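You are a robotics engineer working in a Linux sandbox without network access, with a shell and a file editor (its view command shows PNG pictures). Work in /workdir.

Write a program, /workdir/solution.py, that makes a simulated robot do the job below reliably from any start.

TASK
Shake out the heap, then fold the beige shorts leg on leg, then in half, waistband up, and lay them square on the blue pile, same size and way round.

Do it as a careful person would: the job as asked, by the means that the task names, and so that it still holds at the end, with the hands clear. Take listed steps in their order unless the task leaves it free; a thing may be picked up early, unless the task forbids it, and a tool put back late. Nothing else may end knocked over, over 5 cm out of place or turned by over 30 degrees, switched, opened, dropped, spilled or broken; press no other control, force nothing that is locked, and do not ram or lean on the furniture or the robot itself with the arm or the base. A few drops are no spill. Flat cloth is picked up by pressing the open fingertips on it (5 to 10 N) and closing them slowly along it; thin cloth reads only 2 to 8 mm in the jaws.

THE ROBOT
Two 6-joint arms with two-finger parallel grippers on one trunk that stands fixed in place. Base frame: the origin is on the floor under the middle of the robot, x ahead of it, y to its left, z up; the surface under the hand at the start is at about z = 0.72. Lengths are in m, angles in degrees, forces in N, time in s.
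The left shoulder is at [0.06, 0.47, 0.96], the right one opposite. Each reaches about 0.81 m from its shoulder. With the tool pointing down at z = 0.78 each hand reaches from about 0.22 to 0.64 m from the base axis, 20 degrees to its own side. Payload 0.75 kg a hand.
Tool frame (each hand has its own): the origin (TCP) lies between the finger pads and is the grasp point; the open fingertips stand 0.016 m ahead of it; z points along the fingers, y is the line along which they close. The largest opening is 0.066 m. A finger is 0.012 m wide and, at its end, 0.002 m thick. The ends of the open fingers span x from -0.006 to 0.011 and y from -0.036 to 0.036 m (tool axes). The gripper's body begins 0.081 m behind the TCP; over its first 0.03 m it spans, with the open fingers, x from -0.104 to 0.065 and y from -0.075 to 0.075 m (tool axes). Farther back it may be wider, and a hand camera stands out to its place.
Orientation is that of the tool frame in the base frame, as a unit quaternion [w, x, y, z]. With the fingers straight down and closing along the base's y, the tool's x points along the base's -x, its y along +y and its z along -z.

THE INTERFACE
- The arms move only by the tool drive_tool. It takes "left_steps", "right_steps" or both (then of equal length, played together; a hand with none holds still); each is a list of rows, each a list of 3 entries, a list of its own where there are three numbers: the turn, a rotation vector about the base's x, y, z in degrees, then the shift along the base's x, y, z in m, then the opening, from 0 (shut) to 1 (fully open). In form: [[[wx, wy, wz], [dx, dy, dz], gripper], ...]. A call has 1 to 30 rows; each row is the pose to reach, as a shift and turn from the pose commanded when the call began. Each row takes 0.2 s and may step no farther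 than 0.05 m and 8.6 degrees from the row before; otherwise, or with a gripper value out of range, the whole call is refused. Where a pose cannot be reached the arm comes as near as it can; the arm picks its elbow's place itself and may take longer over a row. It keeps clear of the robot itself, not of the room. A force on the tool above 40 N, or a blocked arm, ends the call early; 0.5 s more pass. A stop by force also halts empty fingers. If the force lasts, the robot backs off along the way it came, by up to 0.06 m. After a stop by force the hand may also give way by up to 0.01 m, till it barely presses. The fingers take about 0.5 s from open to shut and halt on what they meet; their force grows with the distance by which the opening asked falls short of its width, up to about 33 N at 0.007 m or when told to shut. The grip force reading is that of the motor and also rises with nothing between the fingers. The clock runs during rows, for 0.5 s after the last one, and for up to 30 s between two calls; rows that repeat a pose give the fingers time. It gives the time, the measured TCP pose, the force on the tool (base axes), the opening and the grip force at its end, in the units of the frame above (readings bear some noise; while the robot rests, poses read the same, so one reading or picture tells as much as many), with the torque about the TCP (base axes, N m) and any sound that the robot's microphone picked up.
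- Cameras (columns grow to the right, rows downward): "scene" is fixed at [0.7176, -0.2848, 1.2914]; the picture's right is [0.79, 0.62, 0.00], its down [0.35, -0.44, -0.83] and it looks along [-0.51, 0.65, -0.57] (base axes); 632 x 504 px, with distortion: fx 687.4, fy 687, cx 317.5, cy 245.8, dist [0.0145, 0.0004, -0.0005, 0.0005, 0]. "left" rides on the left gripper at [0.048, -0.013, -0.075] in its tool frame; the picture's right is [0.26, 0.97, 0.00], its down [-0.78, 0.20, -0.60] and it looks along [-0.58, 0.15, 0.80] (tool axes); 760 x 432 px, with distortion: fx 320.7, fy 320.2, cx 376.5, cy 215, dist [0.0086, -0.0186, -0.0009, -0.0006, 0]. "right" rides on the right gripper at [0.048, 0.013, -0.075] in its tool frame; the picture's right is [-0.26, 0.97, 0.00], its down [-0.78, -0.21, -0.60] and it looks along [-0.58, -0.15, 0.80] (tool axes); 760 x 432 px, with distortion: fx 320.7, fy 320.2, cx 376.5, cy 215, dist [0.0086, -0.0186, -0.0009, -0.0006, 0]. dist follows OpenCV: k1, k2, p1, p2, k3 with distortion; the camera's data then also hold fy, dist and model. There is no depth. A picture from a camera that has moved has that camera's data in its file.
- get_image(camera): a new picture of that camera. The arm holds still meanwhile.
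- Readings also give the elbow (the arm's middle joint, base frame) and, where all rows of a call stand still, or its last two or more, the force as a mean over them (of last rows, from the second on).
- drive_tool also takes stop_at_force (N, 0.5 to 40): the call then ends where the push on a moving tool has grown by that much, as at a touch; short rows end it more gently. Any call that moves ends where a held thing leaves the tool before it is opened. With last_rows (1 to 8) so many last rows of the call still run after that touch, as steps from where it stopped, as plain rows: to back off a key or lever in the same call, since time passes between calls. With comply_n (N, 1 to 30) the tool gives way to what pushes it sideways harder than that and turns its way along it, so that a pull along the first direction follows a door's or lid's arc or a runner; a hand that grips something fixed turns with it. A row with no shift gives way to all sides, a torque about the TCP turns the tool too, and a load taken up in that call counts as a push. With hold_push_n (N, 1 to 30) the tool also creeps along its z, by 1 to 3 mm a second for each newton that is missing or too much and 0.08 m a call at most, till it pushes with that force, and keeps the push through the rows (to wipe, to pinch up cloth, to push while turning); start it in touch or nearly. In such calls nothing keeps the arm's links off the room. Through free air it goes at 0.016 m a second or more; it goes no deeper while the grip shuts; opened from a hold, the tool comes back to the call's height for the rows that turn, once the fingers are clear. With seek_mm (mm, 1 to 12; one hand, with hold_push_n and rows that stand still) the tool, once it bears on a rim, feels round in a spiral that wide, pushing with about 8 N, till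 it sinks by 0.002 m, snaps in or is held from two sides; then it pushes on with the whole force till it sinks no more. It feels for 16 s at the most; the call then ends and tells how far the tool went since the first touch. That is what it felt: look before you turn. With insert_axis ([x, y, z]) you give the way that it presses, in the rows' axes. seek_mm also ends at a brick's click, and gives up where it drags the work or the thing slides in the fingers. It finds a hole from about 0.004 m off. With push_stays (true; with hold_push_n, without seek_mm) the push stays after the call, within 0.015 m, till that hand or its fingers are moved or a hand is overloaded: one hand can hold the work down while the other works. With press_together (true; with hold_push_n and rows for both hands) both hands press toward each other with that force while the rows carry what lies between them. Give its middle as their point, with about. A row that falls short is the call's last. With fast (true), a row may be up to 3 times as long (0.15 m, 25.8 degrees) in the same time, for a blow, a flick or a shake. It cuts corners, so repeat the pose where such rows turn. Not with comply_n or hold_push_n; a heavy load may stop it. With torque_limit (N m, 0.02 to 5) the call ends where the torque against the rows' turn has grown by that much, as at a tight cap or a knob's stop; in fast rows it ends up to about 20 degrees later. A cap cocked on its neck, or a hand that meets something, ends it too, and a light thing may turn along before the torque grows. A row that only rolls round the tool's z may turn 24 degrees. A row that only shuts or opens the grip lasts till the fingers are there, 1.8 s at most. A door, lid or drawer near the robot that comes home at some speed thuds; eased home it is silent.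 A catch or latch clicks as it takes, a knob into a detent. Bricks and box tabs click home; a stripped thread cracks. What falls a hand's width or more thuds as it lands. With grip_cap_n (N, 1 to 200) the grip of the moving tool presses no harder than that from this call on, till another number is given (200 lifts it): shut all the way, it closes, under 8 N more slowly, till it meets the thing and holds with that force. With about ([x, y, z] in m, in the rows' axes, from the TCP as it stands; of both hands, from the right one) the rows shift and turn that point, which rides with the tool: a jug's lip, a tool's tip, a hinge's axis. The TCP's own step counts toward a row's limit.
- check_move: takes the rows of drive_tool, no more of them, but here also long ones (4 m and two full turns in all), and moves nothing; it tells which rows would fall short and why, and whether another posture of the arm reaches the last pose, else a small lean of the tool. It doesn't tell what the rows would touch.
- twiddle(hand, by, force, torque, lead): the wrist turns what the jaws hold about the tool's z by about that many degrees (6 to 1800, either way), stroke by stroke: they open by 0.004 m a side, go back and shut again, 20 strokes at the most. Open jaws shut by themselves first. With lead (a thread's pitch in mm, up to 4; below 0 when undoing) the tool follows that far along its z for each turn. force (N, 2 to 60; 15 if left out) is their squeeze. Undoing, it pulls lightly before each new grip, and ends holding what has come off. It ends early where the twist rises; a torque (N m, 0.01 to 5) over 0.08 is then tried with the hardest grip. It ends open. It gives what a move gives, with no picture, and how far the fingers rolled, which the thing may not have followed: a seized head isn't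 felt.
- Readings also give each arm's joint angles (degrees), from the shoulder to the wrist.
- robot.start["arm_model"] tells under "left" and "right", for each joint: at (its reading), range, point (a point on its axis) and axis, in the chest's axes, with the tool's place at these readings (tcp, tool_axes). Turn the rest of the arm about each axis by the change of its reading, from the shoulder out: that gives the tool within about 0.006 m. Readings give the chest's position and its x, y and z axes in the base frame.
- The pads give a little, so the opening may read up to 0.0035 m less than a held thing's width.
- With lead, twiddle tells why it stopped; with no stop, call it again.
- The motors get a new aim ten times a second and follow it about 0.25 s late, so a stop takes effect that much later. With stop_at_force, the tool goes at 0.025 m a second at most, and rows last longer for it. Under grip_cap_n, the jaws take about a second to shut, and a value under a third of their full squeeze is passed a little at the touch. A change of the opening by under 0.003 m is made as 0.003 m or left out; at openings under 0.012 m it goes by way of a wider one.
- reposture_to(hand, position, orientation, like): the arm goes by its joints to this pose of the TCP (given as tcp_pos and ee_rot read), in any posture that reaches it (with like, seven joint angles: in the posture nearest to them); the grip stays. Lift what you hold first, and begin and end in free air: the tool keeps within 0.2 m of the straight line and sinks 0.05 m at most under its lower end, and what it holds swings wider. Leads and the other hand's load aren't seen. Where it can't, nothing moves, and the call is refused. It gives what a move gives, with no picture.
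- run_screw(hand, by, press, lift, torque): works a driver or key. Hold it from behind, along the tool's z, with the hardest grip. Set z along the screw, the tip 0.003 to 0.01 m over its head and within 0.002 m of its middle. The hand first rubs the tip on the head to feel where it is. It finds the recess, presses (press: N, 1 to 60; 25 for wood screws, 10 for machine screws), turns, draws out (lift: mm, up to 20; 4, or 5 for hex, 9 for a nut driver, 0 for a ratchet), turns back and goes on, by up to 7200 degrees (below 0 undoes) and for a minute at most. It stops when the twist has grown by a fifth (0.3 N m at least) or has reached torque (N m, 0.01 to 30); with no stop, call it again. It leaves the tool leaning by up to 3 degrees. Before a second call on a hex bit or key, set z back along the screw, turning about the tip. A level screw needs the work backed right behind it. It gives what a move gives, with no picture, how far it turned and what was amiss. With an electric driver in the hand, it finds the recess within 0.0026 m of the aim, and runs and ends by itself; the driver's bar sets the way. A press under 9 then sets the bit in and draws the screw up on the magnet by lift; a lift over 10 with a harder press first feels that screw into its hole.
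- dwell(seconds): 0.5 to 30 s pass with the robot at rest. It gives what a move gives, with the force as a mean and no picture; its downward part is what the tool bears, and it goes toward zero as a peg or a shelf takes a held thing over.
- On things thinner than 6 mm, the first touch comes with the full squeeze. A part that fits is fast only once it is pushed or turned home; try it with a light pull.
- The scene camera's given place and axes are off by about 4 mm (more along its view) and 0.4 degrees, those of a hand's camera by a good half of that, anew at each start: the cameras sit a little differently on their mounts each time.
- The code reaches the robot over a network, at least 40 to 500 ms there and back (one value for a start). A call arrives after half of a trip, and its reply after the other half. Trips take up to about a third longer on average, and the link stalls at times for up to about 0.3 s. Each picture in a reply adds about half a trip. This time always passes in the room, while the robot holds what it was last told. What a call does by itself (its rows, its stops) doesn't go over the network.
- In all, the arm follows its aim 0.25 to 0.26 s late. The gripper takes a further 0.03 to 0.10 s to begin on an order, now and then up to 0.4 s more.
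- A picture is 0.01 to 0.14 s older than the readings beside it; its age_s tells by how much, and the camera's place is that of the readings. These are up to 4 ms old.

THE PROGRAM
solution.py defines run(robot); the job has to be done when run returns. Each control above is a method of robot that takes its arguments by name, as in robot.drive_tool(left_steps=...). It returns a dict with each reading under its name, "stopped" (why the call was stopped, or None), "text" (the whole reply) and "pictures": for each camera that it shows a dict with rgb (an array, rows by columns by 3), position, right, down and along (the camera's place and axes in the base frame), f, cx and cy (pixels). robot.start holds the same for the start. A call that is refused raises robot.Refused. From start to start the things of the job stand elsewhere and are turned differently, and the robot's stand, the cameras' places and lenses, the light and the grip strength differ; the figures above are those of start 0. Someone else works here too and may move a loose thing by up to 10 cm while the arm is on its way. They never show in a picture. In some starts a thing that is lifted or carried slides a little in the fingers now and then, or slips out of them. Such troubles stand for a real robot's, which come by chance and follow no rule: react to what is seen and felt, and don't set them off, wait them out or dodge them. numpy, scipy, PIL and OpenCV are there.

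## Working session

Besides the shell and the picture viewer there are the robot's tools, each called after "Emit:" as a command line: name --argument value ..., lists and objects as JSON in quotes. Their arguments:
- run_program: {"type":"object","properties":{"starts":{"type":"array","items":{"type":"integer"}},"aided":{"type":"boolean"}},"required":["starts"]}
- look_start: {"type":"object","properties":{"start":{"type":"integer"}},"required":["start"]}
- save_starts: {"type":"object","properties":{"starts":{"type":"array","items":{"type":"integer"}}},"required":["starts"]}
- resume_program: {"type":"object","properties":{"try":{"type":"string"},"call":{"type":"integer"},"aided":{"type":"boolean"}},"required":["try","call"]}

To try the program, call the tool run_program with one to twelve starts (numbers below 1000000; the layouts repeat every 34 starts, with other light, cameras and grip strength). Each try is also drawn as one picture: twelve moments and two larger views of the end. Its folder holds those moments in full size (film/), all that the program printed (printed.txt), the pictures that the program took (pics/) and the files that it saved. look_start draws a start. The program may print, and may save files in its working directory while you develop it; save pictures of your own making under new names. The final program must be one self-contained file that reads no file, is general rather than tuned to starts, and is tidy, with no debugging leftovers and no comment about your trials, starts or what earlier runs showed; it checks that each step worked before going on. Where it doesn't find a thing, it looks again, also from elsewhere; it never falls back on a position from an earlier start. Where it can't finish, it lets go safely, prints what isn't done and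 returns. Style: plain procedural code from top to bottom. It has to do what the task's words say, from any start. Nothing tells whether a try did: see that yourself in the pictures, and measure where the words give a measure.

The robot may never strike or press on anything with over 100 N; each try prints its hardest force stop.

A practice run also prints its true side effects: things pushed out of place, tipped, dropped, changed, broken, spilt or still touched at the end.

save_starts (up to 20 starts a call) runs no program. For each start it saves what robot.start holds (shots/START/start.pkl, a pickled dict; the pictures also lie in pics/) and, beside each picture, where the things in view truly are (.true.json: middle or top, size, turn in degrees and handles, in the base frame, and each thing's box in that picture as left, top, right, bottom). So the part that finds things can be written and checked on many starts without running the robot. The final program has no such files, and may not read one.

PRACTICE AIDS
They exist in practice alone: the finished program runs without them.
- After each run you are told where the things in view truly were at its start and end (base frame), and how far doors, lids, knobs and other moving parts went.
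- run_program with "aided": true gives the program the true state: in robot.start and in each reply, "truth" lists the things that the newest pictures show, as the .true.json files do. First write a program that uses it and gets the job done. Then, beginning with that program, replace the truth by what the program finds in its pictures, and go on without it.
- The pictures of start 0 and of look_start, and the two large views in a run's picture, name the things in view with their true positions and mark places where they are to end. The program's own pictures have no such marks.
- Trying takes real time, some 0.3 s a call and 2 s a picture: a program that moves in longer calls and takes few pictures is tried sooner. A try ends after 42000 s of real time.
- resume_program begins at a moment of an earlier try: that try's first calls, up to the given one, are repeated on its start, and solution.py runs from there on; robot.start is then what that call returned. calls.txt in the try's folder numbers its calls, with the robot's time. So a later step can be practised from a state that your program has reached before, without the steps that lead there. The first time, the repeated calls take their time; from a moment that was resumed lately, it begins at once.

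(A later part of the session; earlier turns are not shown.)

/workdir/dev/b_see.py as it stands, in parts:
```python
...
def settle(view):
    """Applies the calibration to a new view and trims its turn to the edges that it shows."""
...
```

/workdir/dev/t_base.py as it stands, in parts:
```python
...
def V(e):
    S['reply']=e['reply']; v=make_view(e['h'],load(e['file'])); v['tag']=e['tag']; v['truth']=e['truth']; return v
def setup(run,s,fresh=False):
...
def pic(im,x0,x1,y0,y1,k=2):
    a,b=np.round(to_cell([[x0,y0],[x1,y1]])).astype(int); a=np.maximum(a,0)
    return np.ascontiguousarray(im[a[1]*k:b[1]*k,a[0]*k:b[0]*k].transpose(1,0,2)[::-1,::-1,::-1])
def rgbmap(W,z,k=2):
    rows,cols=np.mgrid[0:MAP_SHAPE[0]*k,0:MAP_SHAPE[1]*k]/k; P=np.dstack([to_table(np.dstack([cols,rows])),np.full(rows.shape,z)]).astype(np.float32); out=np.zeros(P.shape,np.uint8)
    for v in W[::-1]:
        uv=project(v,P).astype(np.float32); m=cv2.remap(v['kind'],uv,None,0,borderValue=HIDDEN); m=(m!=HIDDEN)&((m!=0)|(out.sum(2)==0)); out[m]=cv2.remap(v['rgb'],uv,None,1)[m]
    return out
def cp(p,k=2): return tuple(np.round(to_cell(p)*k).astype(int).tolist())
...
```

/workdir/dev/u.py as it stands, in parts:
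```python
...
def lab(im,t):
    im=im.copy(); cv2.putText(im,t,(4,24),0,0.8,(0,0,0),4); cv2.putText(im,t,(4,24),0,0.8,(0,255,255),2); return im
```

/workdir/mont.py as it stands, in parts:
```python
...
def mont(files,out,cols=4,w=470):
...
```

```bash
cd /workdir; cat dev/devlib.py dev/e6.py dev/t_base.py dev/t_heap.py dev/u.py dev/show.py dev/lg.sh
```

```text
import time,pickle
T0=time.time(); TR={}; LOG=[]
def note(*a):
    with open('log.txt','a') as f: print('[%d|%.1f]'%(time.time()-T0,S['reply']['time_s']),*[np.round(x,3).tolist() if isinstance(x,(np.ndarray,float)) else x for x in a],file=f)
def report(tag,hands=HANDS):
    r=S['reply']
    for h in hands: note(tag,h,measured(h)[0],'err',np.round((measured(h)[0]-S[h][0])*1000).astype(int),'Fz',r[h+'_force'][2],'w',r[h+'_width']*1000,'g',r[h+'_grasp_force'])
def absorb(r):
    for t in r.get('truth',[]) or []:
        if t['name'].startswith('folded') and t['centre'][2]<0.745: continue
        TR[t['name']]=t
def truth(tag=''):
    t=TR.get('beige shorts')
    if t: note('  TRUTH',tag,t['own_corners'],'neck',t['neck'],'top',t['top_z'],'open',t['lies_open'],{k:v for k,v in t.items() if k not in('name','box','own_corners','neck','centre','top_z','lies_open','corners')} or '')
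    return t
def record(h,r,tag):
    absorb(r)
    LOG.append(dict(h=h,tag=tag,q=S['reply'].get(h+'_joint angles'),truth=dict(TR),t=S['reply']['time_s'],reply={k:v for k,v in S['reply'].items() if k not in('pictures','text','truth')},pos=r['pictures'][h]['position']))
    pickle.dump(LOG,open('log.pkl','wb'))
def snap(h,tag):
    r=S['robot'].get_image(camera=h); record(h,r,tag)
def look_way(h,xy,height=0.45):
    twist=165*SIDE[h]; a=azimuth(h,xy)
    for back in np.arange(0,0.4,0.01):
        for lean in (33,39,45):
            p=at(np.asarray(xy)[:2]-back*towards(a),TABLE+height-0.09); tool=radial(h,p,lean,twist)
            if reachable(h,p,tool,0.015): return way(p,tool,1,0.12)
def rest_way(h):
    p=np.array([0.33,0.42*SIDE[h],1.08]); return way(p,radial(h,p,15,60*SIDE[h]),1,0.12)
def pinch_tool(h,xy,yaws,z=TABLE):
    best=None
    for k,yaw in enumerate(yaws):
        for off in (0,10,-10,20,-20,30,-30,45,-45):
            y=yaw+off; to=y if abs(wrap(y-azimuth(h,xy)))<90 else y+180
            for lean in range(0,51,5):
                tool=orient(y,lean,to); cost=abs(off)*1.5+lean+k*25
                if (best is None or cost<best[0]) and reachable(h,touch_point(xy,tool,z)-0.01*UP,tool,0.008): best=(cost,tool,yaw); break
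    if best is None: note('UNREACHABLE',h,xy); raise SystemExit
    return best[1],best[2]
def touch_point(xy,tool,z):
    M=tool.as_matrix(); tip=0.016*M[:,2]
    return at(np.asarray(xy)[:2]-tip[:2],z-tip[2]-min(M[2,0]*0.011,-M[2,0]*0.006))
def pinch(spec,z=TABLE,hover=0.08,opening=1.0,push=5,gap=0.014):
    tg={h:touch_point(xy,tool,z) for h,(xy,tool) in spec.items()}
    move({h:[way(tg[h]+UP*(hover+0.04),spec[h][1],1,0.1),way(tg[h]+UP*hover)] for h in spec})
    for h in spec: snap(h,'hover')
    move({h:[way(tg[h]+UP*gap,None,opening,0.035)] for h in spec})
    move({h:[way(rows=4)] for h in spec},hold_push_n=push,insert_axis=[0,0,-1]); report('press',spec)
    for h in spec: S[h][0]=at(S[h][0],measured(h)[0][2]-0.006)
    move({h:[way(grip=0.2)] for h in spec})
    S['cap']=61-S['cap']
    move({h:[way(S[h][0]+0.006*UP,grip=0)] for h in spec},hold=2); report('shut',spec)
    move({h:[way(rows=2),way(S[h][0]+0.03*UP,rows=2)] for h in spec},grip_cap_n=S['cap']); report('lift',spec)
    return all(S['reply'][h+'_width']>0.0005 for h in spec)
def carry(h,p,yaw,step=0.048,rows=1,lean=0): return way(*reach_pose(h,p,yaw,lean),None,step,rows)
def shake(hands,n=2,amp=0.1):
    move({h:[way(S[h][0]-UP*amp*k,step=0.149) for _ in range(n) for k in (1,0)] for h in hands},hold=1); report('shake',hands)
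def release(hands,back=(0,0)):
    move({h:[way(grip=1),way(),way(S[h][0]+at(back,0.03)),way(S[h][0]+at(back,0.12))] for h in hands})
def pair(yaws,yc,half,pts):
    return {h:[carry(h,[x,yc+SIDE[h]*half,z],yaws[h],step,lean=lean) for x,z,step,lean in pts] for h in HANDS}
def look2(xy,tag,height=0.45):
    move({h:[look_way(h,[xy[0],max(xy[1]+0.1,0.13) if h=='left' else min(xy[1]-0.15,-0.1)],height)] for h in HANDS},hold=1)
    for h in HANDS+('scene',): snap(h,tag)
    t=truth(tag); return np.array(t['own_corners'])[:,:2],np.array(t['neck'])[:2],np.array(t['centre'])[:2]
def corner_grip(h,c,along,body,depth=0.04,inset=0.017,first=None):
    d=unit(along-c); n=np.array([-d[1],d[0]]); n*=np.sign(n@(body-c))
    xy=c+d*inset+n*(depth-0.033); yaws=sorted([heading(d),wrap(heading(d)+180)],key=lambda y:abs(wrap(y-(azimuth(h,xy) if first is None else first))))
    tool,yaw=pinch_tool(h,xy,yaws)
    return (xy,tool),abs(wrap(yaw-heading(d)))<90
def run(robot):
    try: go(robot)
    except SystemExit: pass
def go(robot):
    S.update(robot=robot,reply=robot.start,cap=30); absorb(robot.start)
    for h in HANDS: S[h]=measured(h)+[1.0]
    for h in HANDS+('scene',): record(h,robot.start,'start')
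    n=which(robot); v=STARTS.index(n); note('start',n,'variant',v)
    for x,y,z,lean,tw in ((0.35,0.4,1.12,15,-80),(0.32,0.22,1.15,5,0),(0.35,0.42,1.12,15,80),(0.42,0.48,1.15,30,165),(0.42,0.15,1.13,38,165)):
        move({h:[way([x,y*SIDE[h],z],radial(h,[x,y*SIDE[h]],lean,tw*SIDE[h]),1,0.1)] for h in HANDS},hold=1)
        for h in HANDS: snap(h,'survey')
    t=truth('heap'); c=np.array(t['centre'])[:2]; own=np.array(t['own_corners'])[:,:2]; hy=c[1]
    move({'left':[look_way('left',c,0.36)],'right':[rest_way('right')]},hold=1); snap('left','heap')
    t=truth('heap'); c=np.array(t['centre'])[:2]; own=np.array(t['own_corners'])[:,:2]
    for k in range(2):
        d=unit(c-own[3]); spec,same=corner_grip('left',own[3],c,own[3]+[-d[1],d[0]],0.033,0.008)
        if pinch({'left':spec},hover=0.12): break
        release(['left']); snap('left','miss'); t=truth(); c=np.array(t['centre'])[:2]; own=np.array(t['own_corners'])[:,:2]
    else: return
    yaws={'left':-90 if same else 90}
    fin=(-108,-60,-150)[v%3]+(0 if same else 180)
    move({'left':[carry('left',S['left'][0]+0.15*UP,fin*0.5+0.5*(azimuth('left',own[3])+wrap(heading(d)+(0 if same else 180)-azimuth('left',own[3]))),lean=21),carry('left',[0.38,0.12,1.43],fin,0.08)]}); shake(['left']); snap('scene','hang'); truth('hang')
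    w=np.array([0.33,min(hy-0.06,0.06)]); u=towards(72)
    move({'left':[carry('left',at(w-u*(w[1]+0.08),1.33),fin,0.11),carry('left',at(w-u*(w[1]+0.19),1.19),fin,0.1),carry('left',at(w+u*0.1,0.93),fin),carry('left',at(w+u*0.33,0.83),fin)]}); report('fan',['left'])
    move({'right':[look_way('right',w,0.36)]},hold=1); snap('right','fan'); snap('scene','fan'); t=truth('fan')
    own=np.array(t['own_corners'])[:,:2]
    if own[2][0]<0.27:
        move({'left':[carry('left',S['left'][0]+[0.15,0.02,0],fin)]}); snap('right','fan'); t=truth('fan2'); own=np.array(t['own_corners'])[:,:2]
    for k in range(2):
        spec,same=corner_grip('right',own[2],np.array(t['neck'])[:2],np.array(t['centre'])[:2])
        if pinch({'right':spec}): break
        release(['right']); snap('right','miss'); t=truth(); own=np.array(t['own_corners'])[:,:2]
    else: return
    yaws['right']=90 if same else -90
    b=TR['work basket']; a=np.radians(b['yaw']); edge=b['centre'][1]+0.145*abs(np.sin(a))+0.11*np.cos(a)
    mirror=v>=8
    yc=0.0 if mirror else float(np.clip(edge+0.26,0.02,0.2)); note('yc',yc,'basket edge',edge); half=0.17
    move(pair(yaws,yc,half-0.02,[(0.36,1.0,0.06,21)])); move(pair(yaws,yc,half,[(0.33,1.3,0.08,42)])); report('spread'); shake(HANDS,3); snap('scene','spread'); truth('spread')
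    xw=0.28
    fling=[[(0.44,1.29,.149,51),(0.56,1.25,.149,60),(0.65,1.17,.149,66),(0.66,1.06,.149,60),(0.60,0.97,.149,48)],[(0.66,1.2,.1,66),(0.68,1.1,.1,60),(0.60,0.97,.05,48)]][v//2%2]
    move(pair(yaws,yc,half,fling+[(0.42,0.84,.048,21),(xw+0.03,0.78,.04,0),(xw,0.745,.03,0)])); report('laid')
    release(HANDS)
    own,neck,c=look2([0.48,yc],'flat',0.5)
    h='right' if mirror else 'left'; g=OTHER[h]; i,j=(2,3) if (own[2][1]-own[3][1])*SIDE[h]>0 else (3,2)
    move({g:[rest_way(g)]})
    spec,same=corner_grip(h,own[i],own[j],c,first=90*SIDE[h])
    if not pinch({h:spec}): return
    d=unit(own[j]-own[i]); a,bb=spec[0],spec[0]+d*(np.linalg.norm(own[j]-own[i])-0.034); y0=wrap(heading(d)+(0 if same else 180)); m=(a+bb)/2; r=np.linalg.norm(a-bb)/2
    pts=[carry(h,at(m-d*r*np.cos(np.radians(k))+[(0.02,0.06)[v%2]*np.sin(np.radians(k)),0],0.748+0.8*r*np.sin(np.radians(k))),y0-SIDE[h]*k,0.04) for k in (30,60,90,120,150,180)]
    move({h:pts}); report('over',[h]); release([h])
    own,neck,c=look2([0.4,yc-0.1*SIDE[h]],'leg',0.42)
    cor=(own[2]+own[3])/2
    sg,s1=corner_grip(g,cor,neck,c,0.047,0.022); sh,s2=corner_grip(h,neck,cor,c,0.047,0.022)
    spec={}
    for k,s in ((g,sg),(h,sh)):
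        yaw=heading((neck-cor) if k==g else (cor-neck))
        for lean in range(25,51,5):
            tool=orient(yaw,lean,yaw)
            if reachable(k,touch_point(s[0],tool,TABLE)-0.01*UP,tool,0.008): break
        spec[k]=(s[0],tool)
    if not pinch(spec,gap=0.018): return
    half=np.linalg.norm(sg[0]-sh[0])/2; note('half',half); yaws={'left':-90,'right':90}
    y2=float(np.clip(edge+(0.25 if mirror else 0.14),-0.03,0.12))
    move(pair(yaws,y2,half,[(0.36,0.95,0.06,33),(0.36,1.29,0.08,51)])); shake(HANDS,3); snap('scene','half'); truth('halfhang')
    move(pair(yaws,y2,half,[(0.31,1.21,.03,45),(0.36,1.16,.025,45),(0.46,1.08,.035,45),(0.56,0.98,.035,45)]),hold=1); snap('scene','z'); truth('z')
    move(pair(yaws,y2,half,[(0.46,0.93,.035,39),(0.36,0.85,.035,33),(0.30,0.78,.03,33),(xw,0.748,.02,33)])); report('folded')
    release(HANDS)
    own,neck,c=look2([0.4,y2],'folded',0.42)
    k=np.array(TR['beige shorts']['corners'])[:,:2]; note('corners',k)
    move({'left':[look_way('left',c,0.42)],'right':[rest_way('right')]},hold=1); snap('left','folded1')
    far=k[np.argsort(k[:,0])[2:]]; xf=far[:,0].mean() if np.ptp(far[:,0])<0.05 else far[:,0].max(); ym=y2+(-1 if mirror else 1)*0.04
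    depth=(0.045,0.06)[v//2%2]
    xy=np.array([xf-depth+0.033,ym]); tool,yaw=pinch_tool('left',xy,[-90])
    if not pinch({'left':(xy,tool)},gap=0.03,push=7): return
    P=TR['folded blue shorts']; pu=towards(P['yaw']+90); pc=np.array(P['centre'][:2])+towards(P['yaw']+180)*0.025*(-1 if mirror else 1); end=pc-pu*(0.139-0.025); y1=P['yaw']+180; note('pile',P)
    if v%2==0:
        pts=[carry('left',at(xy-[0.08,0],0.9),-90),carry('left',at(xy-[0.1,0],1.08),-90),carry('left',at(end+pu*0.29,1.08),y1),carry('left',at(end+pu*0.29,1.04),y1,rows=4),carry('left',at(end+pu*0.2,0.96),y1,0.03),carry('left',at(end+pu*0.05,0.83),y1,0.03),carry('left',at(end,0.79),y1,0.02)]
    else:
        pts=[carry('left',at(xy,0.86),-90),carry('left',[0.6,ym+0.1,0.93],-30),carry('left',[0.66,(ym+0.1+pc[1])/2,0.95],10),carry('left',at(end+pu*0.33,0.95),50),carry('left',at(end+pu*0.2,0.9),y1,0.03),carry('left',at(end+pu*0.05,0.82),y1,0.03),carry('left',at(end,0.79),y1,0.02)]
    move({'left':pts[:4],'right':[way([0.33,-0.1,1.0],orient(60,50),1,0.1)]*4}); snap('right','carry'); snap('scene','carry')
    move({'left':pts[4:]}); report('placed',['left']); release(['left'])
    move({'left':[look_way('left',pc,0.48)]},hold=1); snap('left','end'); snap('right','end'); truth('end'); note('corners',TR['beige shorts']['corners'])
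STARTS=[0,1,6,8,12,14,10,21,3,5,17,27]
import sys,time;sys.path.insert(0,'/workdir/dev')
from u import *
import os
for f in ('a_arm','b_see','c_find'):
    if os.path.exists(f'/workdir/dev/{f}.py'): exec(compile(open(f'/workdir/dev/{f}.py').read(),f'/workdir/dev/{f}.py','exec'))
def note(*a): pass
np.set_printoptions(precision=2,suppress=True,linewidth=220,legacy='1.25')
def V(e):
    S['reply']=e['reply']; v=make_view(e['h'],load(e['file'])); v['tag']=e['tag']; v['truth']=e['truth']; return v
def setup(run,s,fresh=False):
    L=runlog(run,s); f=f'/workdir/tmp/fit_{run}_{s}.pkl'
    if os.path.exists(f) and not fresh: S['fit']=pickle.load(open(f,'rb')); return L
    W=[V(e) for e in L if e['tag'] in('start','survey')]; t=time.time()
    S['fit']={'table':guess_table(W),'scene':np.zeros(6),'left':np.zeros(12),'right':np.zeros(12)}; t0=S['fit']['table'].copy()
    calibrate(W,(0.15,0.08,0.04)); S['fit']['board']=b0=guess_board(W); calibrate(W,(0.04,0.02))
    b=[e for e in L if e['tag']=='survey'][-1]['truth'].get('pile board'); B=S['fit']['board']
    if b: print(s,'%.1fs'%(time.time()-t),'table',S['fit']['table'].round(3),'init',((t0-S['fit']['table'])[:4]*1000).round(),'board0',((b0[:2]-b['centre'][:2])*1000).round(),'err',((B[:2]-b['centre'][:2])*1000).round(),(B[2:4]*1000).round(),round((B[4]-b['yaw']+45)%90-45,1))
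    pickle.dump(S['fit'],open(f,'wb')); return L
def pic(im,x0,x1,y0,y1,k=2):
    a,b=np.round(to_cell([[x0,y0],[x1,y1]])).astype(int); a=np.maximum(a,0)
    return np.ascontiguousarray(im[a[1]*k:b[1]*k,a[0]*k:b[0]*k].transpose(1,0,2)[::-1,::-1,::-1])
def rgbmap(W,z,k=2):
    rows,cols=np.mgrid[0:MAP_SHAPE[0]*k,0:MAP_SHAPE[1]*k]/k; P=np.dstack([to_table(np.dstack([cols,rows])),np.full(rows.shape,z)]).astype(np.float32); out=np.zeros(P.shape,np.uint8)
    for v in W[::-1]:
        uv=project(v,P).astype(np.float32); m=cv2.remap(v['kind'],uv,None,0,borderValue=HIDDEN); m=(m!=HIDDEN)&((m!=0)|(out.sum(2)==0)); out[m]=cv2.remap(v['rgb'],uv,None,1)[m]
    return out
def cp(p,k=2): return tuple(np.round(to_cell(p)*k).astype(int).tolist())
def poly(im,P,col,k=2,closed=True): cv2.polylines(im,[np.int32(np.round(to_cell(P)*k))],closed,col,1)
exec(open('/workdir/dev/t_base.py').read())
ims=[]
for s in [0,1,6,8,12,14,10,21,3,5,17,27]:
    L=setup(9,s,len(sys.argv)>1); E=[e for e in L if e['tag'] in('survey','heap')][-3:][::-1]; W=[settle(V(e)) for e in E]
    cloth,bare=find_cloth([W[0],W[2]]); im=rgbmap(W,0.726); poly(im,outline(cloth),(255,0,0)); t=W[0]['truth']['beige shorts']; c=t['centre']
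    for k in find_corners(cloth,bare):
        p=k['point']; poly(im,[p+k['edges'][0]*k['runs'][0],p,p+k['edges'][1]*k['runs'][1]],(0,0,255),closed=False)
        d=p-t['own_corners'][3][:2]
        print(s,'*' if np.linalg.norm(d)<.025 else ' ',(d*1000).round(),round(k['angle']),round(k['blunt']*1000,1),np.round(np.array(k['runs'])*1000),round(k['crowd'],2))
    cv2.circle(im,cp(t['own_corners'][3]),2,(255,255,0),-1)
    ims.append(lab(pic(im,c[0]-.18,c[0]+.18,c[1]-.2,c[1]+.2),str(s)))
mont(ims,'/workdir/tmp/a.png',4,400)
import json,cv2,numpy as np,glob,sys
sys.path.insert(0,'/workdir')
from mont import mont
def load(p):
    p=p.replace('.png','').replace('.json','')
    c=json.load(open(p+'.json'))
    for k in('position','right','down','along','dist'): c[k]=np.array(c[k],float)
    c['rgb']=cv2.imread(p+'.png')[:,:,::-1].copy()
    return c
def proj(c,P):
    P=np.asarray(P,float);d=P-c['position']
    z=np.maximum(d@c['along'],1e-4);x=d@c['right']/z;y=d@c['down']/z
    k1,k2,p1,p2,k3=c['dist'];r=np.minimum(x*x+y*y,2.5);g=1+k1*r+k2*r*r+k3*r**3
    return np.stack([c['cx']+c['f']*(x*g+2*p1*x*y+p2*(r+2*x*x)),c['cy']+c['fy']*(y*g+p1*(r+2*y*y)+2*p2*x*y)],-1)
def unproj(c,uv,z):
    K=np.array([[c['f'],0,c['cx']],[0,c['fy'],c['cy']],[0,0,1]])
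    n=cv2.undistortPoints(np.array(uv,float).reshape(-1,1,2),K,c['dist']).reshape(-1,2)
    d=n[:,:1]*c['right']+n[:,1:]*c['down']+c['along']
    return c['position']+d*((z-c['position'][2])/d[:,2])[:,None]
def ortho(c,z=0.72,x0=0.1,x1=1.0,y0=-0.6,y1=1.1,s=0.002,grid=True):
    X,Y=np.meshgrid(np.arange(x1,x0,-s),np.arange(y1,y0,-s),indexing='ij')
    uv=proj(c,np.stack([X,Y,X*0+z],-1)).astype(np.float32)
    im=cv2.remap(c['rgb'][:,:,::-1],uv[...,0],uv[...,1],cv2.INTER_LINEAR)
    if grid:
        for x in np.arange(np.ceil(x0*10),x1*10):
            for y in np.arange(np.ceil(y0*10),y1*10):
                cv2.drawMarker(im,(int(round((y1-y/10)/s)),int(round((x1-x/10)/s))),(0,0,255),0,5)
            cv2.putText(im,'%.1f'%(x/10),(0,int((x1-x/10)/s)),0,0.4,(0,255,255))
        for y in np.arange(np.ceil(y0*10),y1*10): cv2.putText(im,'%.1f'%(y/10),(int((y1-y/10)/s)-8,im.shape[0]-4),0,0.4,(0,255,255))
    return im
import pickle
def runlog(run,s):
    d=f'/workdir/runs/{run:03d}_start{s}'; L=pickle.load(open(d+'/log.pkl','rb'))
    fs={h:sorted(glob.glob(d+f'/pics/*_{h}.png')) for h in('left','right','scene')}
    for e in L: e['file']=fs[e['h']].pop(0)
    return L
def lab(im,t):
    im=im.copy(); cv2.putText(im,t,(4,24),0,0.8,(0,0,0),4); cv2.putText(im,t,(4,24),0,0.8,(0,255,255),2); return im
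import sys;sys.path.insert(0,'/workdir/dev')
from u import *
run=int(sys.argv[1]); starts=map(int,sys.argv[2].split(',')); want=sys.argv[3].split(','); ims=[]
for s in starts:
    for e in runlog(run,s):
        if e['tag'] in want or e['tag']+':'+e['h'][0] in want:
            im=cv2.imread(e['file'])
            if e['h']=='scene': im=np.pad(cv2.resize(im,(542,432)),((0,0),(0,218),(0,0)))
            else: im=im[::-1,::-1]
            ims.append(lab(im,'%d %s %s %.0f'%(s,e['tag'],e['h'][0],e['t'])))
mont(ims,'/workdir/tmp/a.png',int(sys.argv[4]),int(sys.argv[5]))
#!/bin/bash
# usage: lg.sh run start [grep]
grep -E "${3:-.}" runs/$1_start$2/log.txt | sed -E 's/, /,/g; s/\[[0-9]+\|/[/; s/\b0\././g; s/ \(the readings.*//; s/the commanded pose is now.*//; s/ err \[[^]]*\]//; s/ Fz [-.0-9]*//' | cut -c1-${4:-170}
```

```bash
cd /workdir; python3 dev/show.py 9 8,21,27 fan:r,flat:l,leg:l,half:s 4 480; dev/lg.sh 009 8 | head -70
```

```text
[.0] start 8 variant 3
[9.2]   TRUTH heap [[.403,.091,.721],[.412,-.039,.721],[.517,-.037,.726],[.542,.111,.722]] neck [.469,.005,.721] top .835 open .18 
[10.9]   TRUTH heap [[.403,.091,.721],[.412,-.039,.721],[.517,-.037,.726],[.542,.111,.722]] neck [.469,.005,.721] top .835 open .18 
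[15.6] press left [.529,.11,.741] w 66.1 g .1
[19.1] shut left [.529,.111,.74] w 3.4 g 8.1
[20.5] lift left [.526,.113,.757] w 3.0 g 7.2
[26.2] shake left [.382,.117,1.432] w 3.0 g 7.6
[26.2]   TRUTH hang [[.4,.148,.995],[.299,.163,.809],[.484,.082,1.132],[.416,.132,1.416]] neck [.449,.144,1.226] top 1.441 open .13 
[30.9] fan left [.43,.333,.841] w 3.0 g 7.2
[32.6]   TRUTH fan [[.368,-.037,.726],[.266,.135,.721],[.457,.051,.758],[.455,.33,.818]] neck [.471,.157,.725] top .845 open .32 
[37.6] press right [.447,.057,.744] w 66.1 g .1
[44.4] shut right [.445,.058,.741] w 1.9 g 24.5
[45.7] lift right [.445,.056,.759] w 1.9 g 25.5
[45.7] yc .089 basket edge -.171
[49.0] spread left [.332,.256,1.302] w 3.0 g 7.4
[49.0] spread right [.332,-.075,1.306] w 1.9 g 25.8
[53.0] shake left [.329,.258,1.302] w 3.0 g 7.4
[53.0] shake right [.328,-.074,1.305] w 1.9 g 25.2
[53.0]   TRUTH spread [[.298,.261,.853],[.305,-.123,.82],[.33,-.086,1.299],[.361,.257,1.287]] neck [.397,.072,1.248] top 1.311 open .15 
[57.9] laid left [.28,.252,.758] w 3.0 g 7.0
[57.9] laid right [.274,-.073,.76] w 1.9 g 24.7
[62.7]   TRUTH flat [[.699,.308,.724],[.613,-.094,.721],[.264,-.103,.739],[.261,.249,.757]] neck [.275,.069,.725] top .757 open .8 
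[68.4] press left [.268,.233,.753] w 65.7 g .1
[70.8] shut left [.266,.235,.753] w 3.4 g 3.9
[72.1] lift left [.265,.237,.781] w 3.4 g 3.8
[75.5] over left [.273,-.08,.748] w 4.2 g 5.6
[80.1]   TRUTH leg [[.518,.283,.731],[.613,-.094,.721],[.26,-.111,.733],[.283,-.102,.747]] neck [.268,.062,.726] top .765 open .56 
[85.7] press right [.283,-.092,.758] w 65.7 g .1
[85.7] press left [.281,.05,.75] w 66.1 g .0
[88.2] shut right [.282,-.095,.755] w 4.2 g 4.5
[88.2] shut left [.28,.052,.749] w 4.2 g 2.8
[90.1] lift right [.28,-.096,.781] w 3.8 g 4.1
[90.1] lift left [.28,.051,.775] w 2.7 g 24.8
[90.1] half .062
[95.4] shake left [.36,.024,1.283] w 2.7 g 24.9
[95.4] shake right [.36,-.086,1.288] w 3.4 g 2.2
[95.4]   TRUTH halfhang [[.383,-.138,.823],[.376,.028,.746],[.283,.008,1.1],[.365,-.105,1.263]] neck [.354,.037,1.255] top 1.29 open .13 
[99.5]   TRUTH z [[.329,-.109,.722],[.386,.034,.721],[.463,.031,.801],[.555,-.114,.953]] neck [.552,.053,.95] top .98 open .29 
[102.9] STOPPED None ['right hand out of reach,approached as far as the arm can']
[102.9] folded left [.302,.034,.787] w 2.7 g 25.2
[102.9] folded right [.306,-.091,.792] w 3.4 g 2.7
[108.1]   TRUTH folded [[.324,-.111,.722],[.383,.035,.721],[.446,.04,.753],[.3,-.106,.723]] neck [.329,.071,.747] top .79 open .27 
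[108.1] corners [[.294,.082],[.308,-.134],[.52,-.18],[.505,.123]]
[115.4] press left [.481,.016,.757] w 65.4 g .5
[117.5] STOPPED stopped in row 1 (left hand): the held thing left the tool; 
[118.7] shut left [.482,.016,.754] w 9.5 g 25.2
[120.0] lift left [.48,.018,.773] w 9.5 g 24.8
[120.0] pile {'name': 'folded blue shorts','centre': [.391,.533,.752],'size': [.317,.278,.016],'yaw': -85.0,'tilt': 0,'foot_top_z': [.744,.76]}
[128.6] placed left [.284,.542,.802] w 8.0 g 22.1
[132.0]   TRUTH end [[.547,.599,.729],[.539,.464,.738],[.354,.506,.791],[.488,.627,.766]] neck [.435,.468,.799] top .825 open .26 
[132.0] corners [[.371,.707,.78],[.277,.437,.776],[.557,.465,.754],[.527,.644,.755]]
```

View /workdir/tmp/a.png

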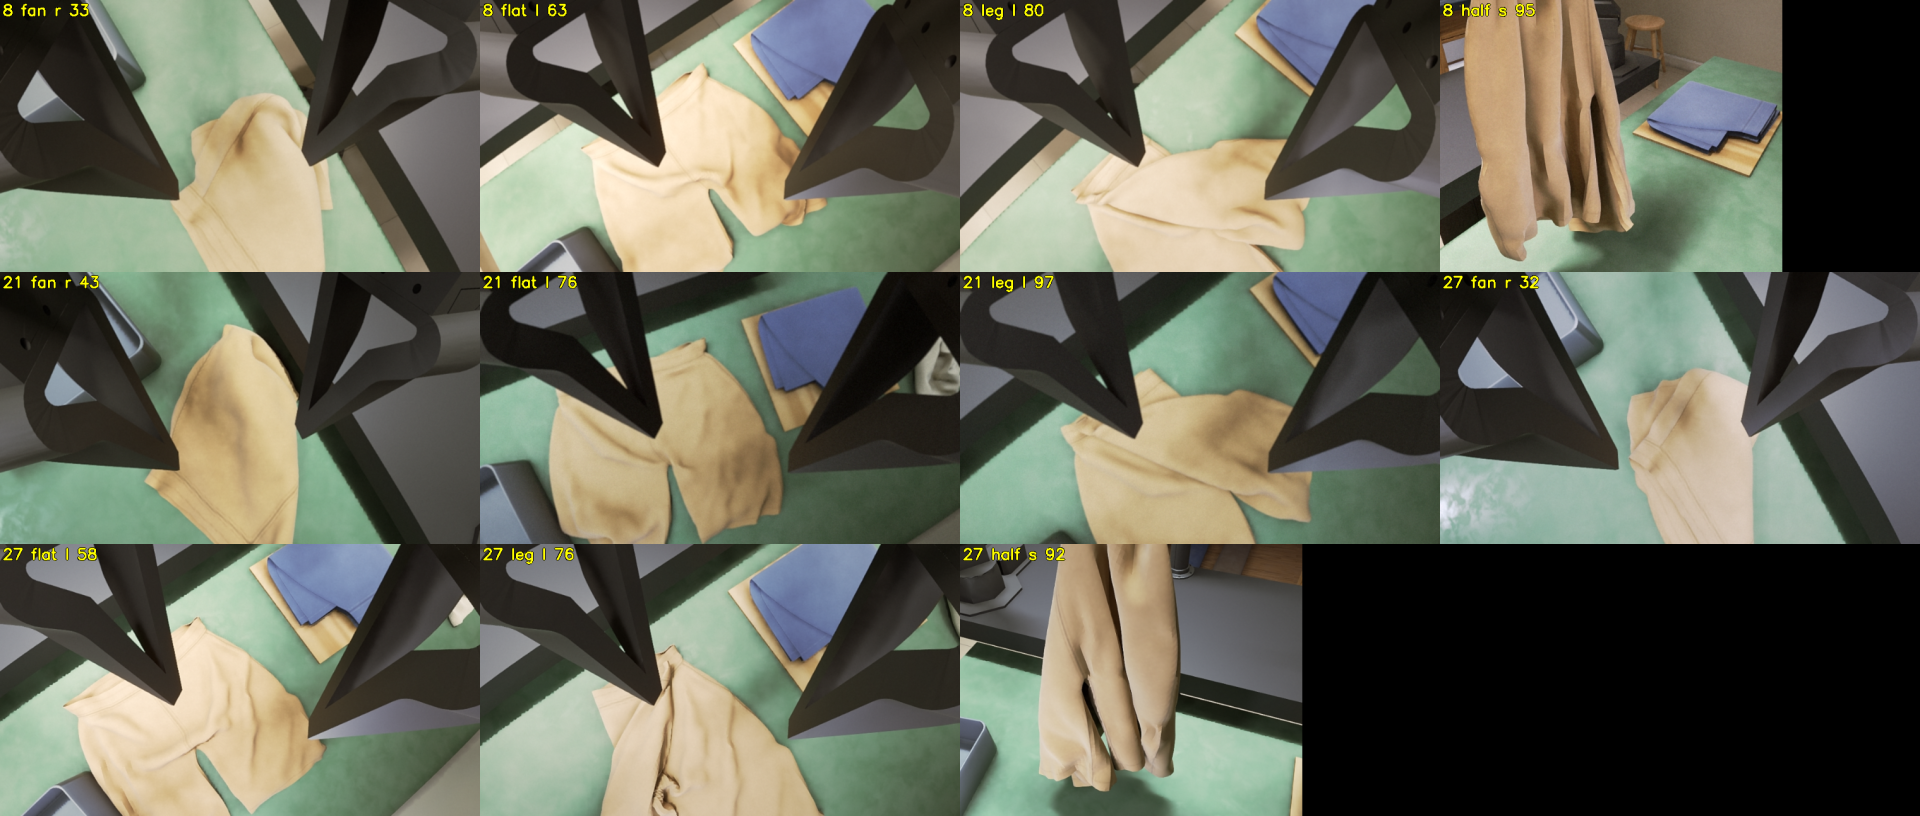

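View /workdir/start0/pics/000_scene.png

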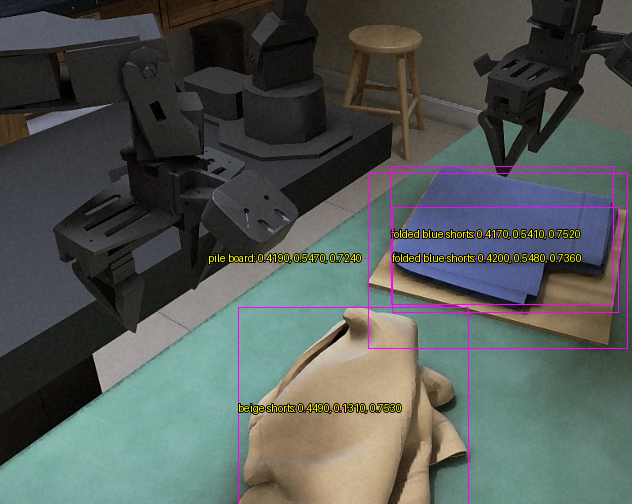

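```bash
cd /workdir; python3 dev/show.py 9 0,1,6,8,12,14,21,3,5,17,27 hang:s,fan:r 6 330; for s in 0 1 6 8 12 14 21 3 5 17 27; do echo == $s; dev/lg.sh 009 $s 'TRUTH (hang|fan)|^.{0,16}fan left' 135; done; grep -n "def go" -A22 dev/e5.py | cut -c1-260
```

```text
== 0
[27.0]   TRUTH hang [[.476,.136,.995],[.321,.07,.793],[.345,.009,1.119],[.396,.101,1.424]] neck [.379,.02,1.255] top 1.434 open .12 
[31.9] fan left [.433,.373,.841] w 2.5 g 32.9
[33.7]   TRUTH fan [[.388,.014,.722],[.19,.087,.722],[.295,.094,.755],[.432,.373,.825]] neck [.373,.217,.768] top .841 open .33 
== 1
[26.1]   TRUTH hang [[.332,.047,.992],[.479,.188,.808],[.291,.181,1.124],[.382,.114,1.413]] neck [.319,.144,1.239] top 1.443 open .14 
[30.8] fan left [.431,.342,.838] w 2.3 g 32.2
[32.4]   TRUTH fan [[.234,-.04,.73],[.479,.116,.722],[.238,.152,.721],[.411,.354,.805]] neck [.291,.234,.723] top .833 open .35 
[34.1]   TRUTH fan2 [[.246,.077,.731],[.528,.135,.721],[.318,.251,.721],[.557,.378,.798]] neck [.399,.308,.724] top .826 open .35 
== 6
[42.5]   TRUTH hang [[.472,.14,.984],[.294,.073,.779],[.521,.034,1.116],[.421,.122,1.411]] neck [.5,.105,1.229] top 1.43 open .12 
[48.4] fan left [.432,.372,.836] w 2.3 g 33.0
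[50.8]   TRUTH fan [[.405,-.027,.722],[.323,.133,.721],[.451,.065,.764],[.457,.36,.811]] neck [.469,.185,.73] top .83 open .36 
== 8
[26.2]   TRUTH hang [[.4,.148,.995],[.299,.163,.809],[.484,.082,1.132],[.416,.132,1.416]] neck [.449,.144,1.226] top 1.441 open .13 
[30.9] fan left [.43,.333,.841] w 3.0 g 7.2
[32.6]   TRUTH fan [[.368,-.037,.726],[.266,.135,.721],[.457,.051,.758],[.455,.33,.818]] neck [.471,.157,.725] top .845 open .32 
== 12
[26.7]   TRUTH hang [[.396,.182,1.013],[.39,.04,.818],[.449,.065,1.112],[.392,.107,1.417]] neck [.448,.101,1.254] top 1.447 open .12 
[31.4] fan left [.432,.283,.832] w 2.7 g 33.0
[33.0]   TRUTH fan [[.402,-.062,.722],[.314,-.107,.721],[.438,-.016,.735],[.425,.287,.81]] neck [.387,.156,.726] top .839 open .3 
== 14
[27.7]   TRUTH hang [[.478,.117,.971],[.267,.079,.774],[.484,-.007,1.105],[.415,.109,1.413]] neck [.49,.066,1.233] top 1.426 open .13 
[32.6] fan left [.431,.342,.835] w 2.9 g 4.9
[34.2]   TRUTH fan [[.331,-.043,.735],[.259,.062,.722],[.421,.026,.76],[.453,.336,.809]] neck [.453,.158,.727] top .831 open .36 
== 21
[35.5]   TRUTH hang [[.468,.162,1.001],[.32,.059,.811],[.539,.079,1.141],[.416,.125,1.406]] neck [.506,.135,1.239] top 1.443 open .13 
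[41.1] fan left [.429,.371,.84] w 2.9 g 6.6
[43.1]   TRUTH fan [[.363,.029,.721],[.25,.038,.721],[.488,.079,.752],[.411,.382,.808]] neck [.458,.222,.724] top .84 open .35 
== 3
[27.5]   TRUTH hang [[.434,.084,.992],[.333,.076,1.021],[.472,.038,1.359],[.408,.093,1.416]] neck [.427,.027,1.348] top 1.437 open .1 
[32.0] fan left [.427,.234,.827] w 4.2 g 32.8
[33.6]   TRUTH fan [[.373,-.126,.724],[.277,-.098,.725],[.497,.176,.722],[.432,.239,.787]] neck [.438,.15,.734] top .833 open .28 
== 5
[26.0]   TRUTH hang [[.459,.149,.995],[.368,.086,1.013],[.502,.063,1.365],[.421,.109,1.418]] neck [.471,.07,1.339] top 1.442 open .11 
[30.3] fan left [.43,.24,.825] w 2.9 g 22.3
[31.9]   TRUTH fan [[.307,-.107,.722],[.256,-.138,.731],[.514,.151,.736],[.434,.239,.783]] neck [.462,.122,.723] top .822 open .28 
== 17
[28.8]   TRUTH hang [[.381,.189,.984],[.485,.092,.787],[.477,.138,1.097],[.398,.121,1.409]] neck [.443,.162,1.226] top 1.434 open .12 
[33.3] fan left [.428,.195,.827] w 2.5 g 24.7
[35.0]   TRUTH fan [[.286,-.094,.722],[.485,-.049,.722],[.397,-.048,.725],[.411,.21,.81]] neck [.282,.092,.726] top .829 open .35 
== 27
[26.2]   TRUTH hang [[.43,.179,.964],[.326,.151,.77],[.526,.114,1.108],[.416,.132,1.404]] neck [.472,.165,1.217] top 1.423 open .12 
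[30.7] fan left [.426,.295,.828] w 2.1 g 33.1
[32.3]   TRUTH fan [[.384,-.085,.722],[.341,.143,.722],[.42,.005,.772],[.434,.302,.802]] neck [.446,.121,.732] top .824 open .27 
```

View /workdir/tmp/a.png

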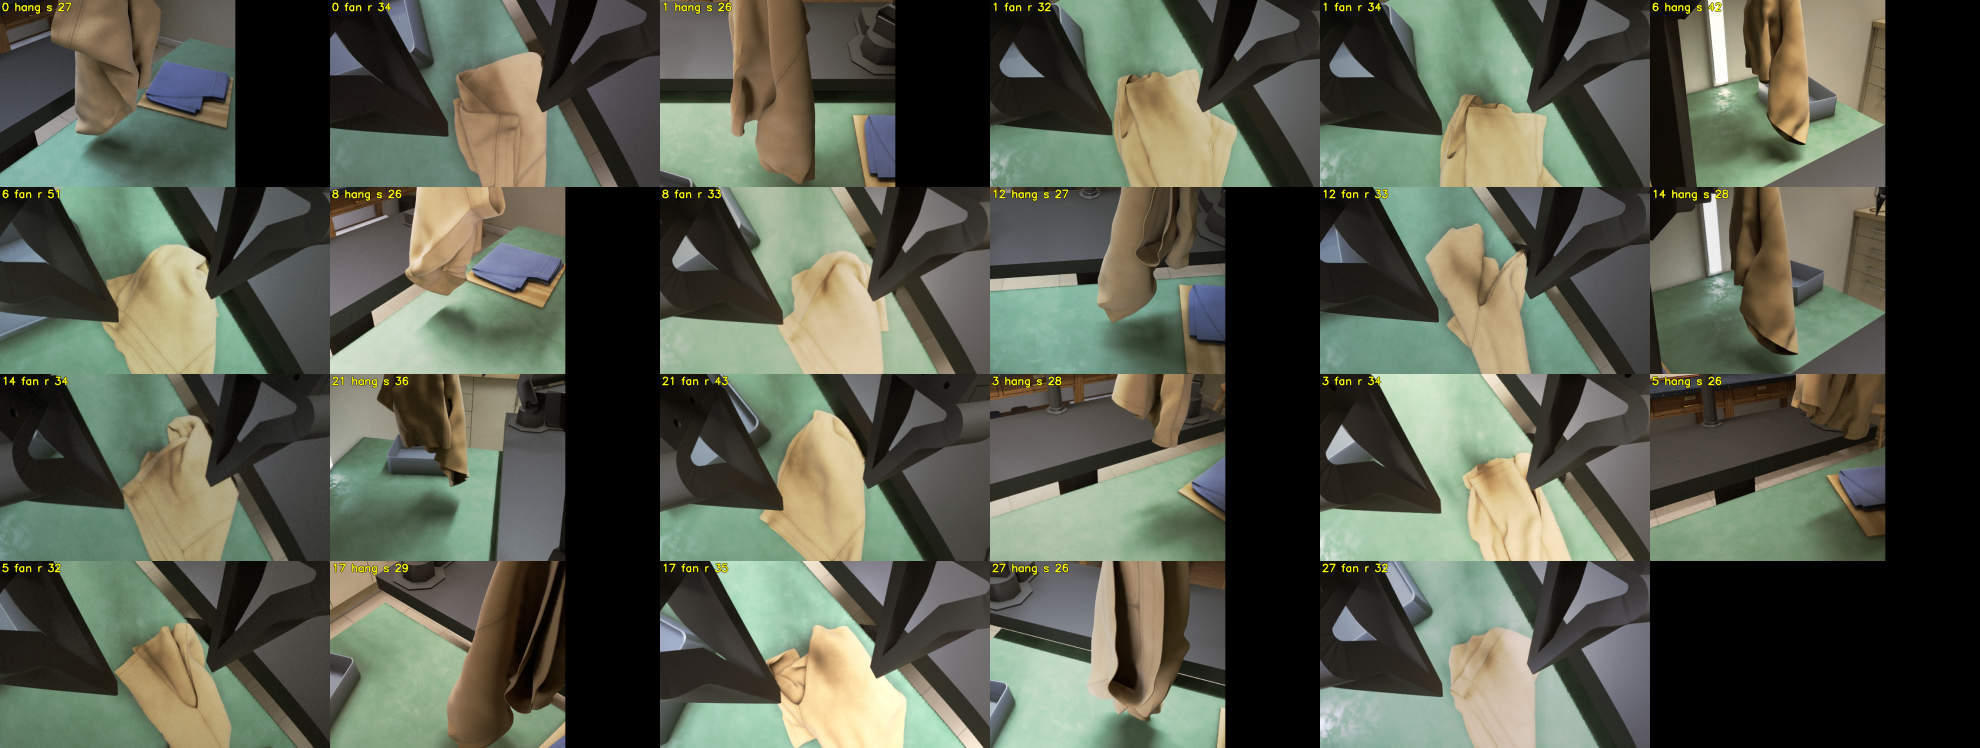

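```bash
cd /workdir; which gcc cc g++ clang tcc rustc go as ld 2>/dev/null; cat dev/e7.py | tail -30 | cut -c1-240; cut -c1-170 runs/011_start27/log.txt | head -40; tail -42 dev/e5.py | cut -c1-220
```

```text
def run(robot):
    S.update(robot=robot,reply=robot.start); absorb(robot.start)
    for h in HANDS: S[h]=measured(h)+[1.0]
    note('wall',time.strftime('%H:%M:%S'),list(robot.start.keys()))
    for cap in (25,200):
        move({'left':[way(S['left'][0]+0.004*UP,grip=0)]},grip_cap_n=cap); report('shut',['left'])
        move({'left':[way(S['left'][0]-0.004*UP,grip=1)]}); report('open',['left'])
    robot.dwell(seconds=12)
    note('wall',time.strftime('%H:%M:%S'))
[2|1.8] wall 07:36:55 ['stopped', 'text', 'time_s', 'left_tcp_pos', 'left_ee_rot', 'left_force', 'left_torque', 'left_width', 'left_grasp_force', 'left_joint angles', 'le
[4|3.2] shut left [0.352, 0.401, 1.12] err [-1, 2, -1] Fz -3.5 w 24.1 g 0.1
[6|4.4] open left [0.352, 0.4, 1.12] err [-1, 1, 3] Fz 6.9 w 65.7 g 0.0
[8|5.7] shut left [0.351, 0.4, 1.121] err [-2, 1, -1] Fz -5.7 w 0.0 g 23.0
[10|6.5] open left [0.352, 0.4, 1.121] err [-2, 1, 4] Fz 2.0 w 65.7 g 0.1
[28|6.5] wall 07:37:21
          for lean in (-20,0,20):
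            o=[]
            for z in (0.737,0.79):
                R=orient(yaw,lean,0); w=np.degrees((R*S['left'][1].inv()).as_rotvec()).tolist()
                t=robot.check_move(left_steps=[[w,[0.33-0.01*i-p[0],0,z-p[2]],1] for i in range(16)])['text']
                o.append(t[28:92])
            print('lim',yaw,lean,o)
    if v==3:
        for tw in (0,45,90,-45,-90):
          for x,tilt in ((0.33,0),(0.5,35)):
            pl=np.array([x,0.17,0.95]);pr=pl*[1,-1,1]
            move(left=(pl,radial('left',pl,tilt,tw),0),right=(pr,radial('right',pr,tilt,-tw),0),turn=24,step=0.1)
            print('gap',tw,x,robot.check_move(left_steps=[[[0,0,0],[0,-0.01*i,0],0] for i in range(17)],right_steps=[[[0,0,0],[0,0.01*i,0],0] for i in range(17)])['text'][:110])
    for h in SH:
        g=OTHER[h]; q=np.array([0.30,SG[g]*0.35,1.05])
        u=(c-SH[h])*[1,1,0]; u/=np.linalg.norm(u)
        for back,z,tilt,tw in ((0.13,1.0,0,0),(0.10,0.92,0,0),(-0.02,1.05,25,SG[h]*165),(-0.04,0.93,25,SG[h]*165)):
            p=c*[1,1,0]-back*u+[0,0,z]
            while not ok(h,p,radial(h,p,tilt,tw)): p-=0.01*u
            move(**{h:(p,radial(h,p,tilt,tw),1),g:(q,radial(g,q,0),1)},step=0.1,turn=24,hold=1); snap(h)
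    h='left' if own[3][1]>c[1] else 'right'; g=OTHER[h]
    spec={}
    for k,i in ((h,3),(g,1)):
        d=own[i]-c; spec[k]=(own[i],best_rot(k,own[i],np.degrees(np.arctan2(d[1],d[0]))+90))
    del spec[g]
    q=np.array([0.30,SG[g]*0.35,1.05]); move(**{g:(q,radial(g,q,0),1),h:(None,radial(h,S[h][0],25),1)},step=0.1,turn=24)
    p,R=spec[h]; tg=np.array([p[0],p[1],TABLE+tipz(R)])-0.016*R.as_matrix()[:,2]*[1,1,0]
    move(**{h:[(tg+[0,0,0.13],R,0.9),(tg+[0,0,0.012],None,0.9,3)]})
    move(**{h:(None,None,0.9,4)},hold_push_n=5,insert_axis=[0,0,-1]); report('press',spec)
    v%=6; p=S[h][0]
    if v==0: move(**{h:(None,None,0)},hold=2,hold_push_n=5,insert_axis=[0,0,-1])
    if v==1: move(**{h:(None,None,0)},hold=2)
    if v==2: move(**{h:(None,None,0)},hold=2,grip_cap_n=30)
    if v==3: move(**{h:(p+[0,0,0.003],None,0,6)},hold=2)
    if v==4: move(**{h:(p+[0,0,0.003],None,0,6)},hold=2,grip_cap_n=30)
    if v==5: move(**{h:(None,None,0.2)},hold=0); report('half',spec); move(**{h:(p+[0,0,0.006],None,0)},hold=2)
    report('shut',spec); snap(h)
    move(**{h:(S[h][0]+[0,0,0.04],None,0)}); report('lift',spec)
    move(**{h:(None,None,0)},hold=2,grip_cap_n=28); report('cap28',spec)
    move(**{h:(None,None,0)},hold=2,grip_cap_n=200); report('cap200',spec)
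    move(**{h:[(None,None,0.02),(None,None,0)]},hold=1); report('wiggle',spec)
    truth()
```

```bash
cd /workdir; cat > dev/t_x.py <<'E'
exec(open('/workdir/dev/t_base.py').read())
ims=[]
for s in [8,21,27]:
    L=setup(9,s)
    for tag in ('flat','leg'):
        W=[settle(V(e)) for e in L if e['tag']==tag]; im=rgbmap(W,0.73)
        for x in np.arange(.1,.9,.1):
            for y in np.arange(-.4,.8,.1): cv2.drawMarker(im,cp([x,y]),(255,0,0),0,5)
        ims.append(lab(pic(im,0.15,0.85,-0.3,0.75),str(s)))
mont(ims,'/workdir/tmp/a.png',2,800)
E
python3 dev/t_x.py
```

```text
(no output)
```

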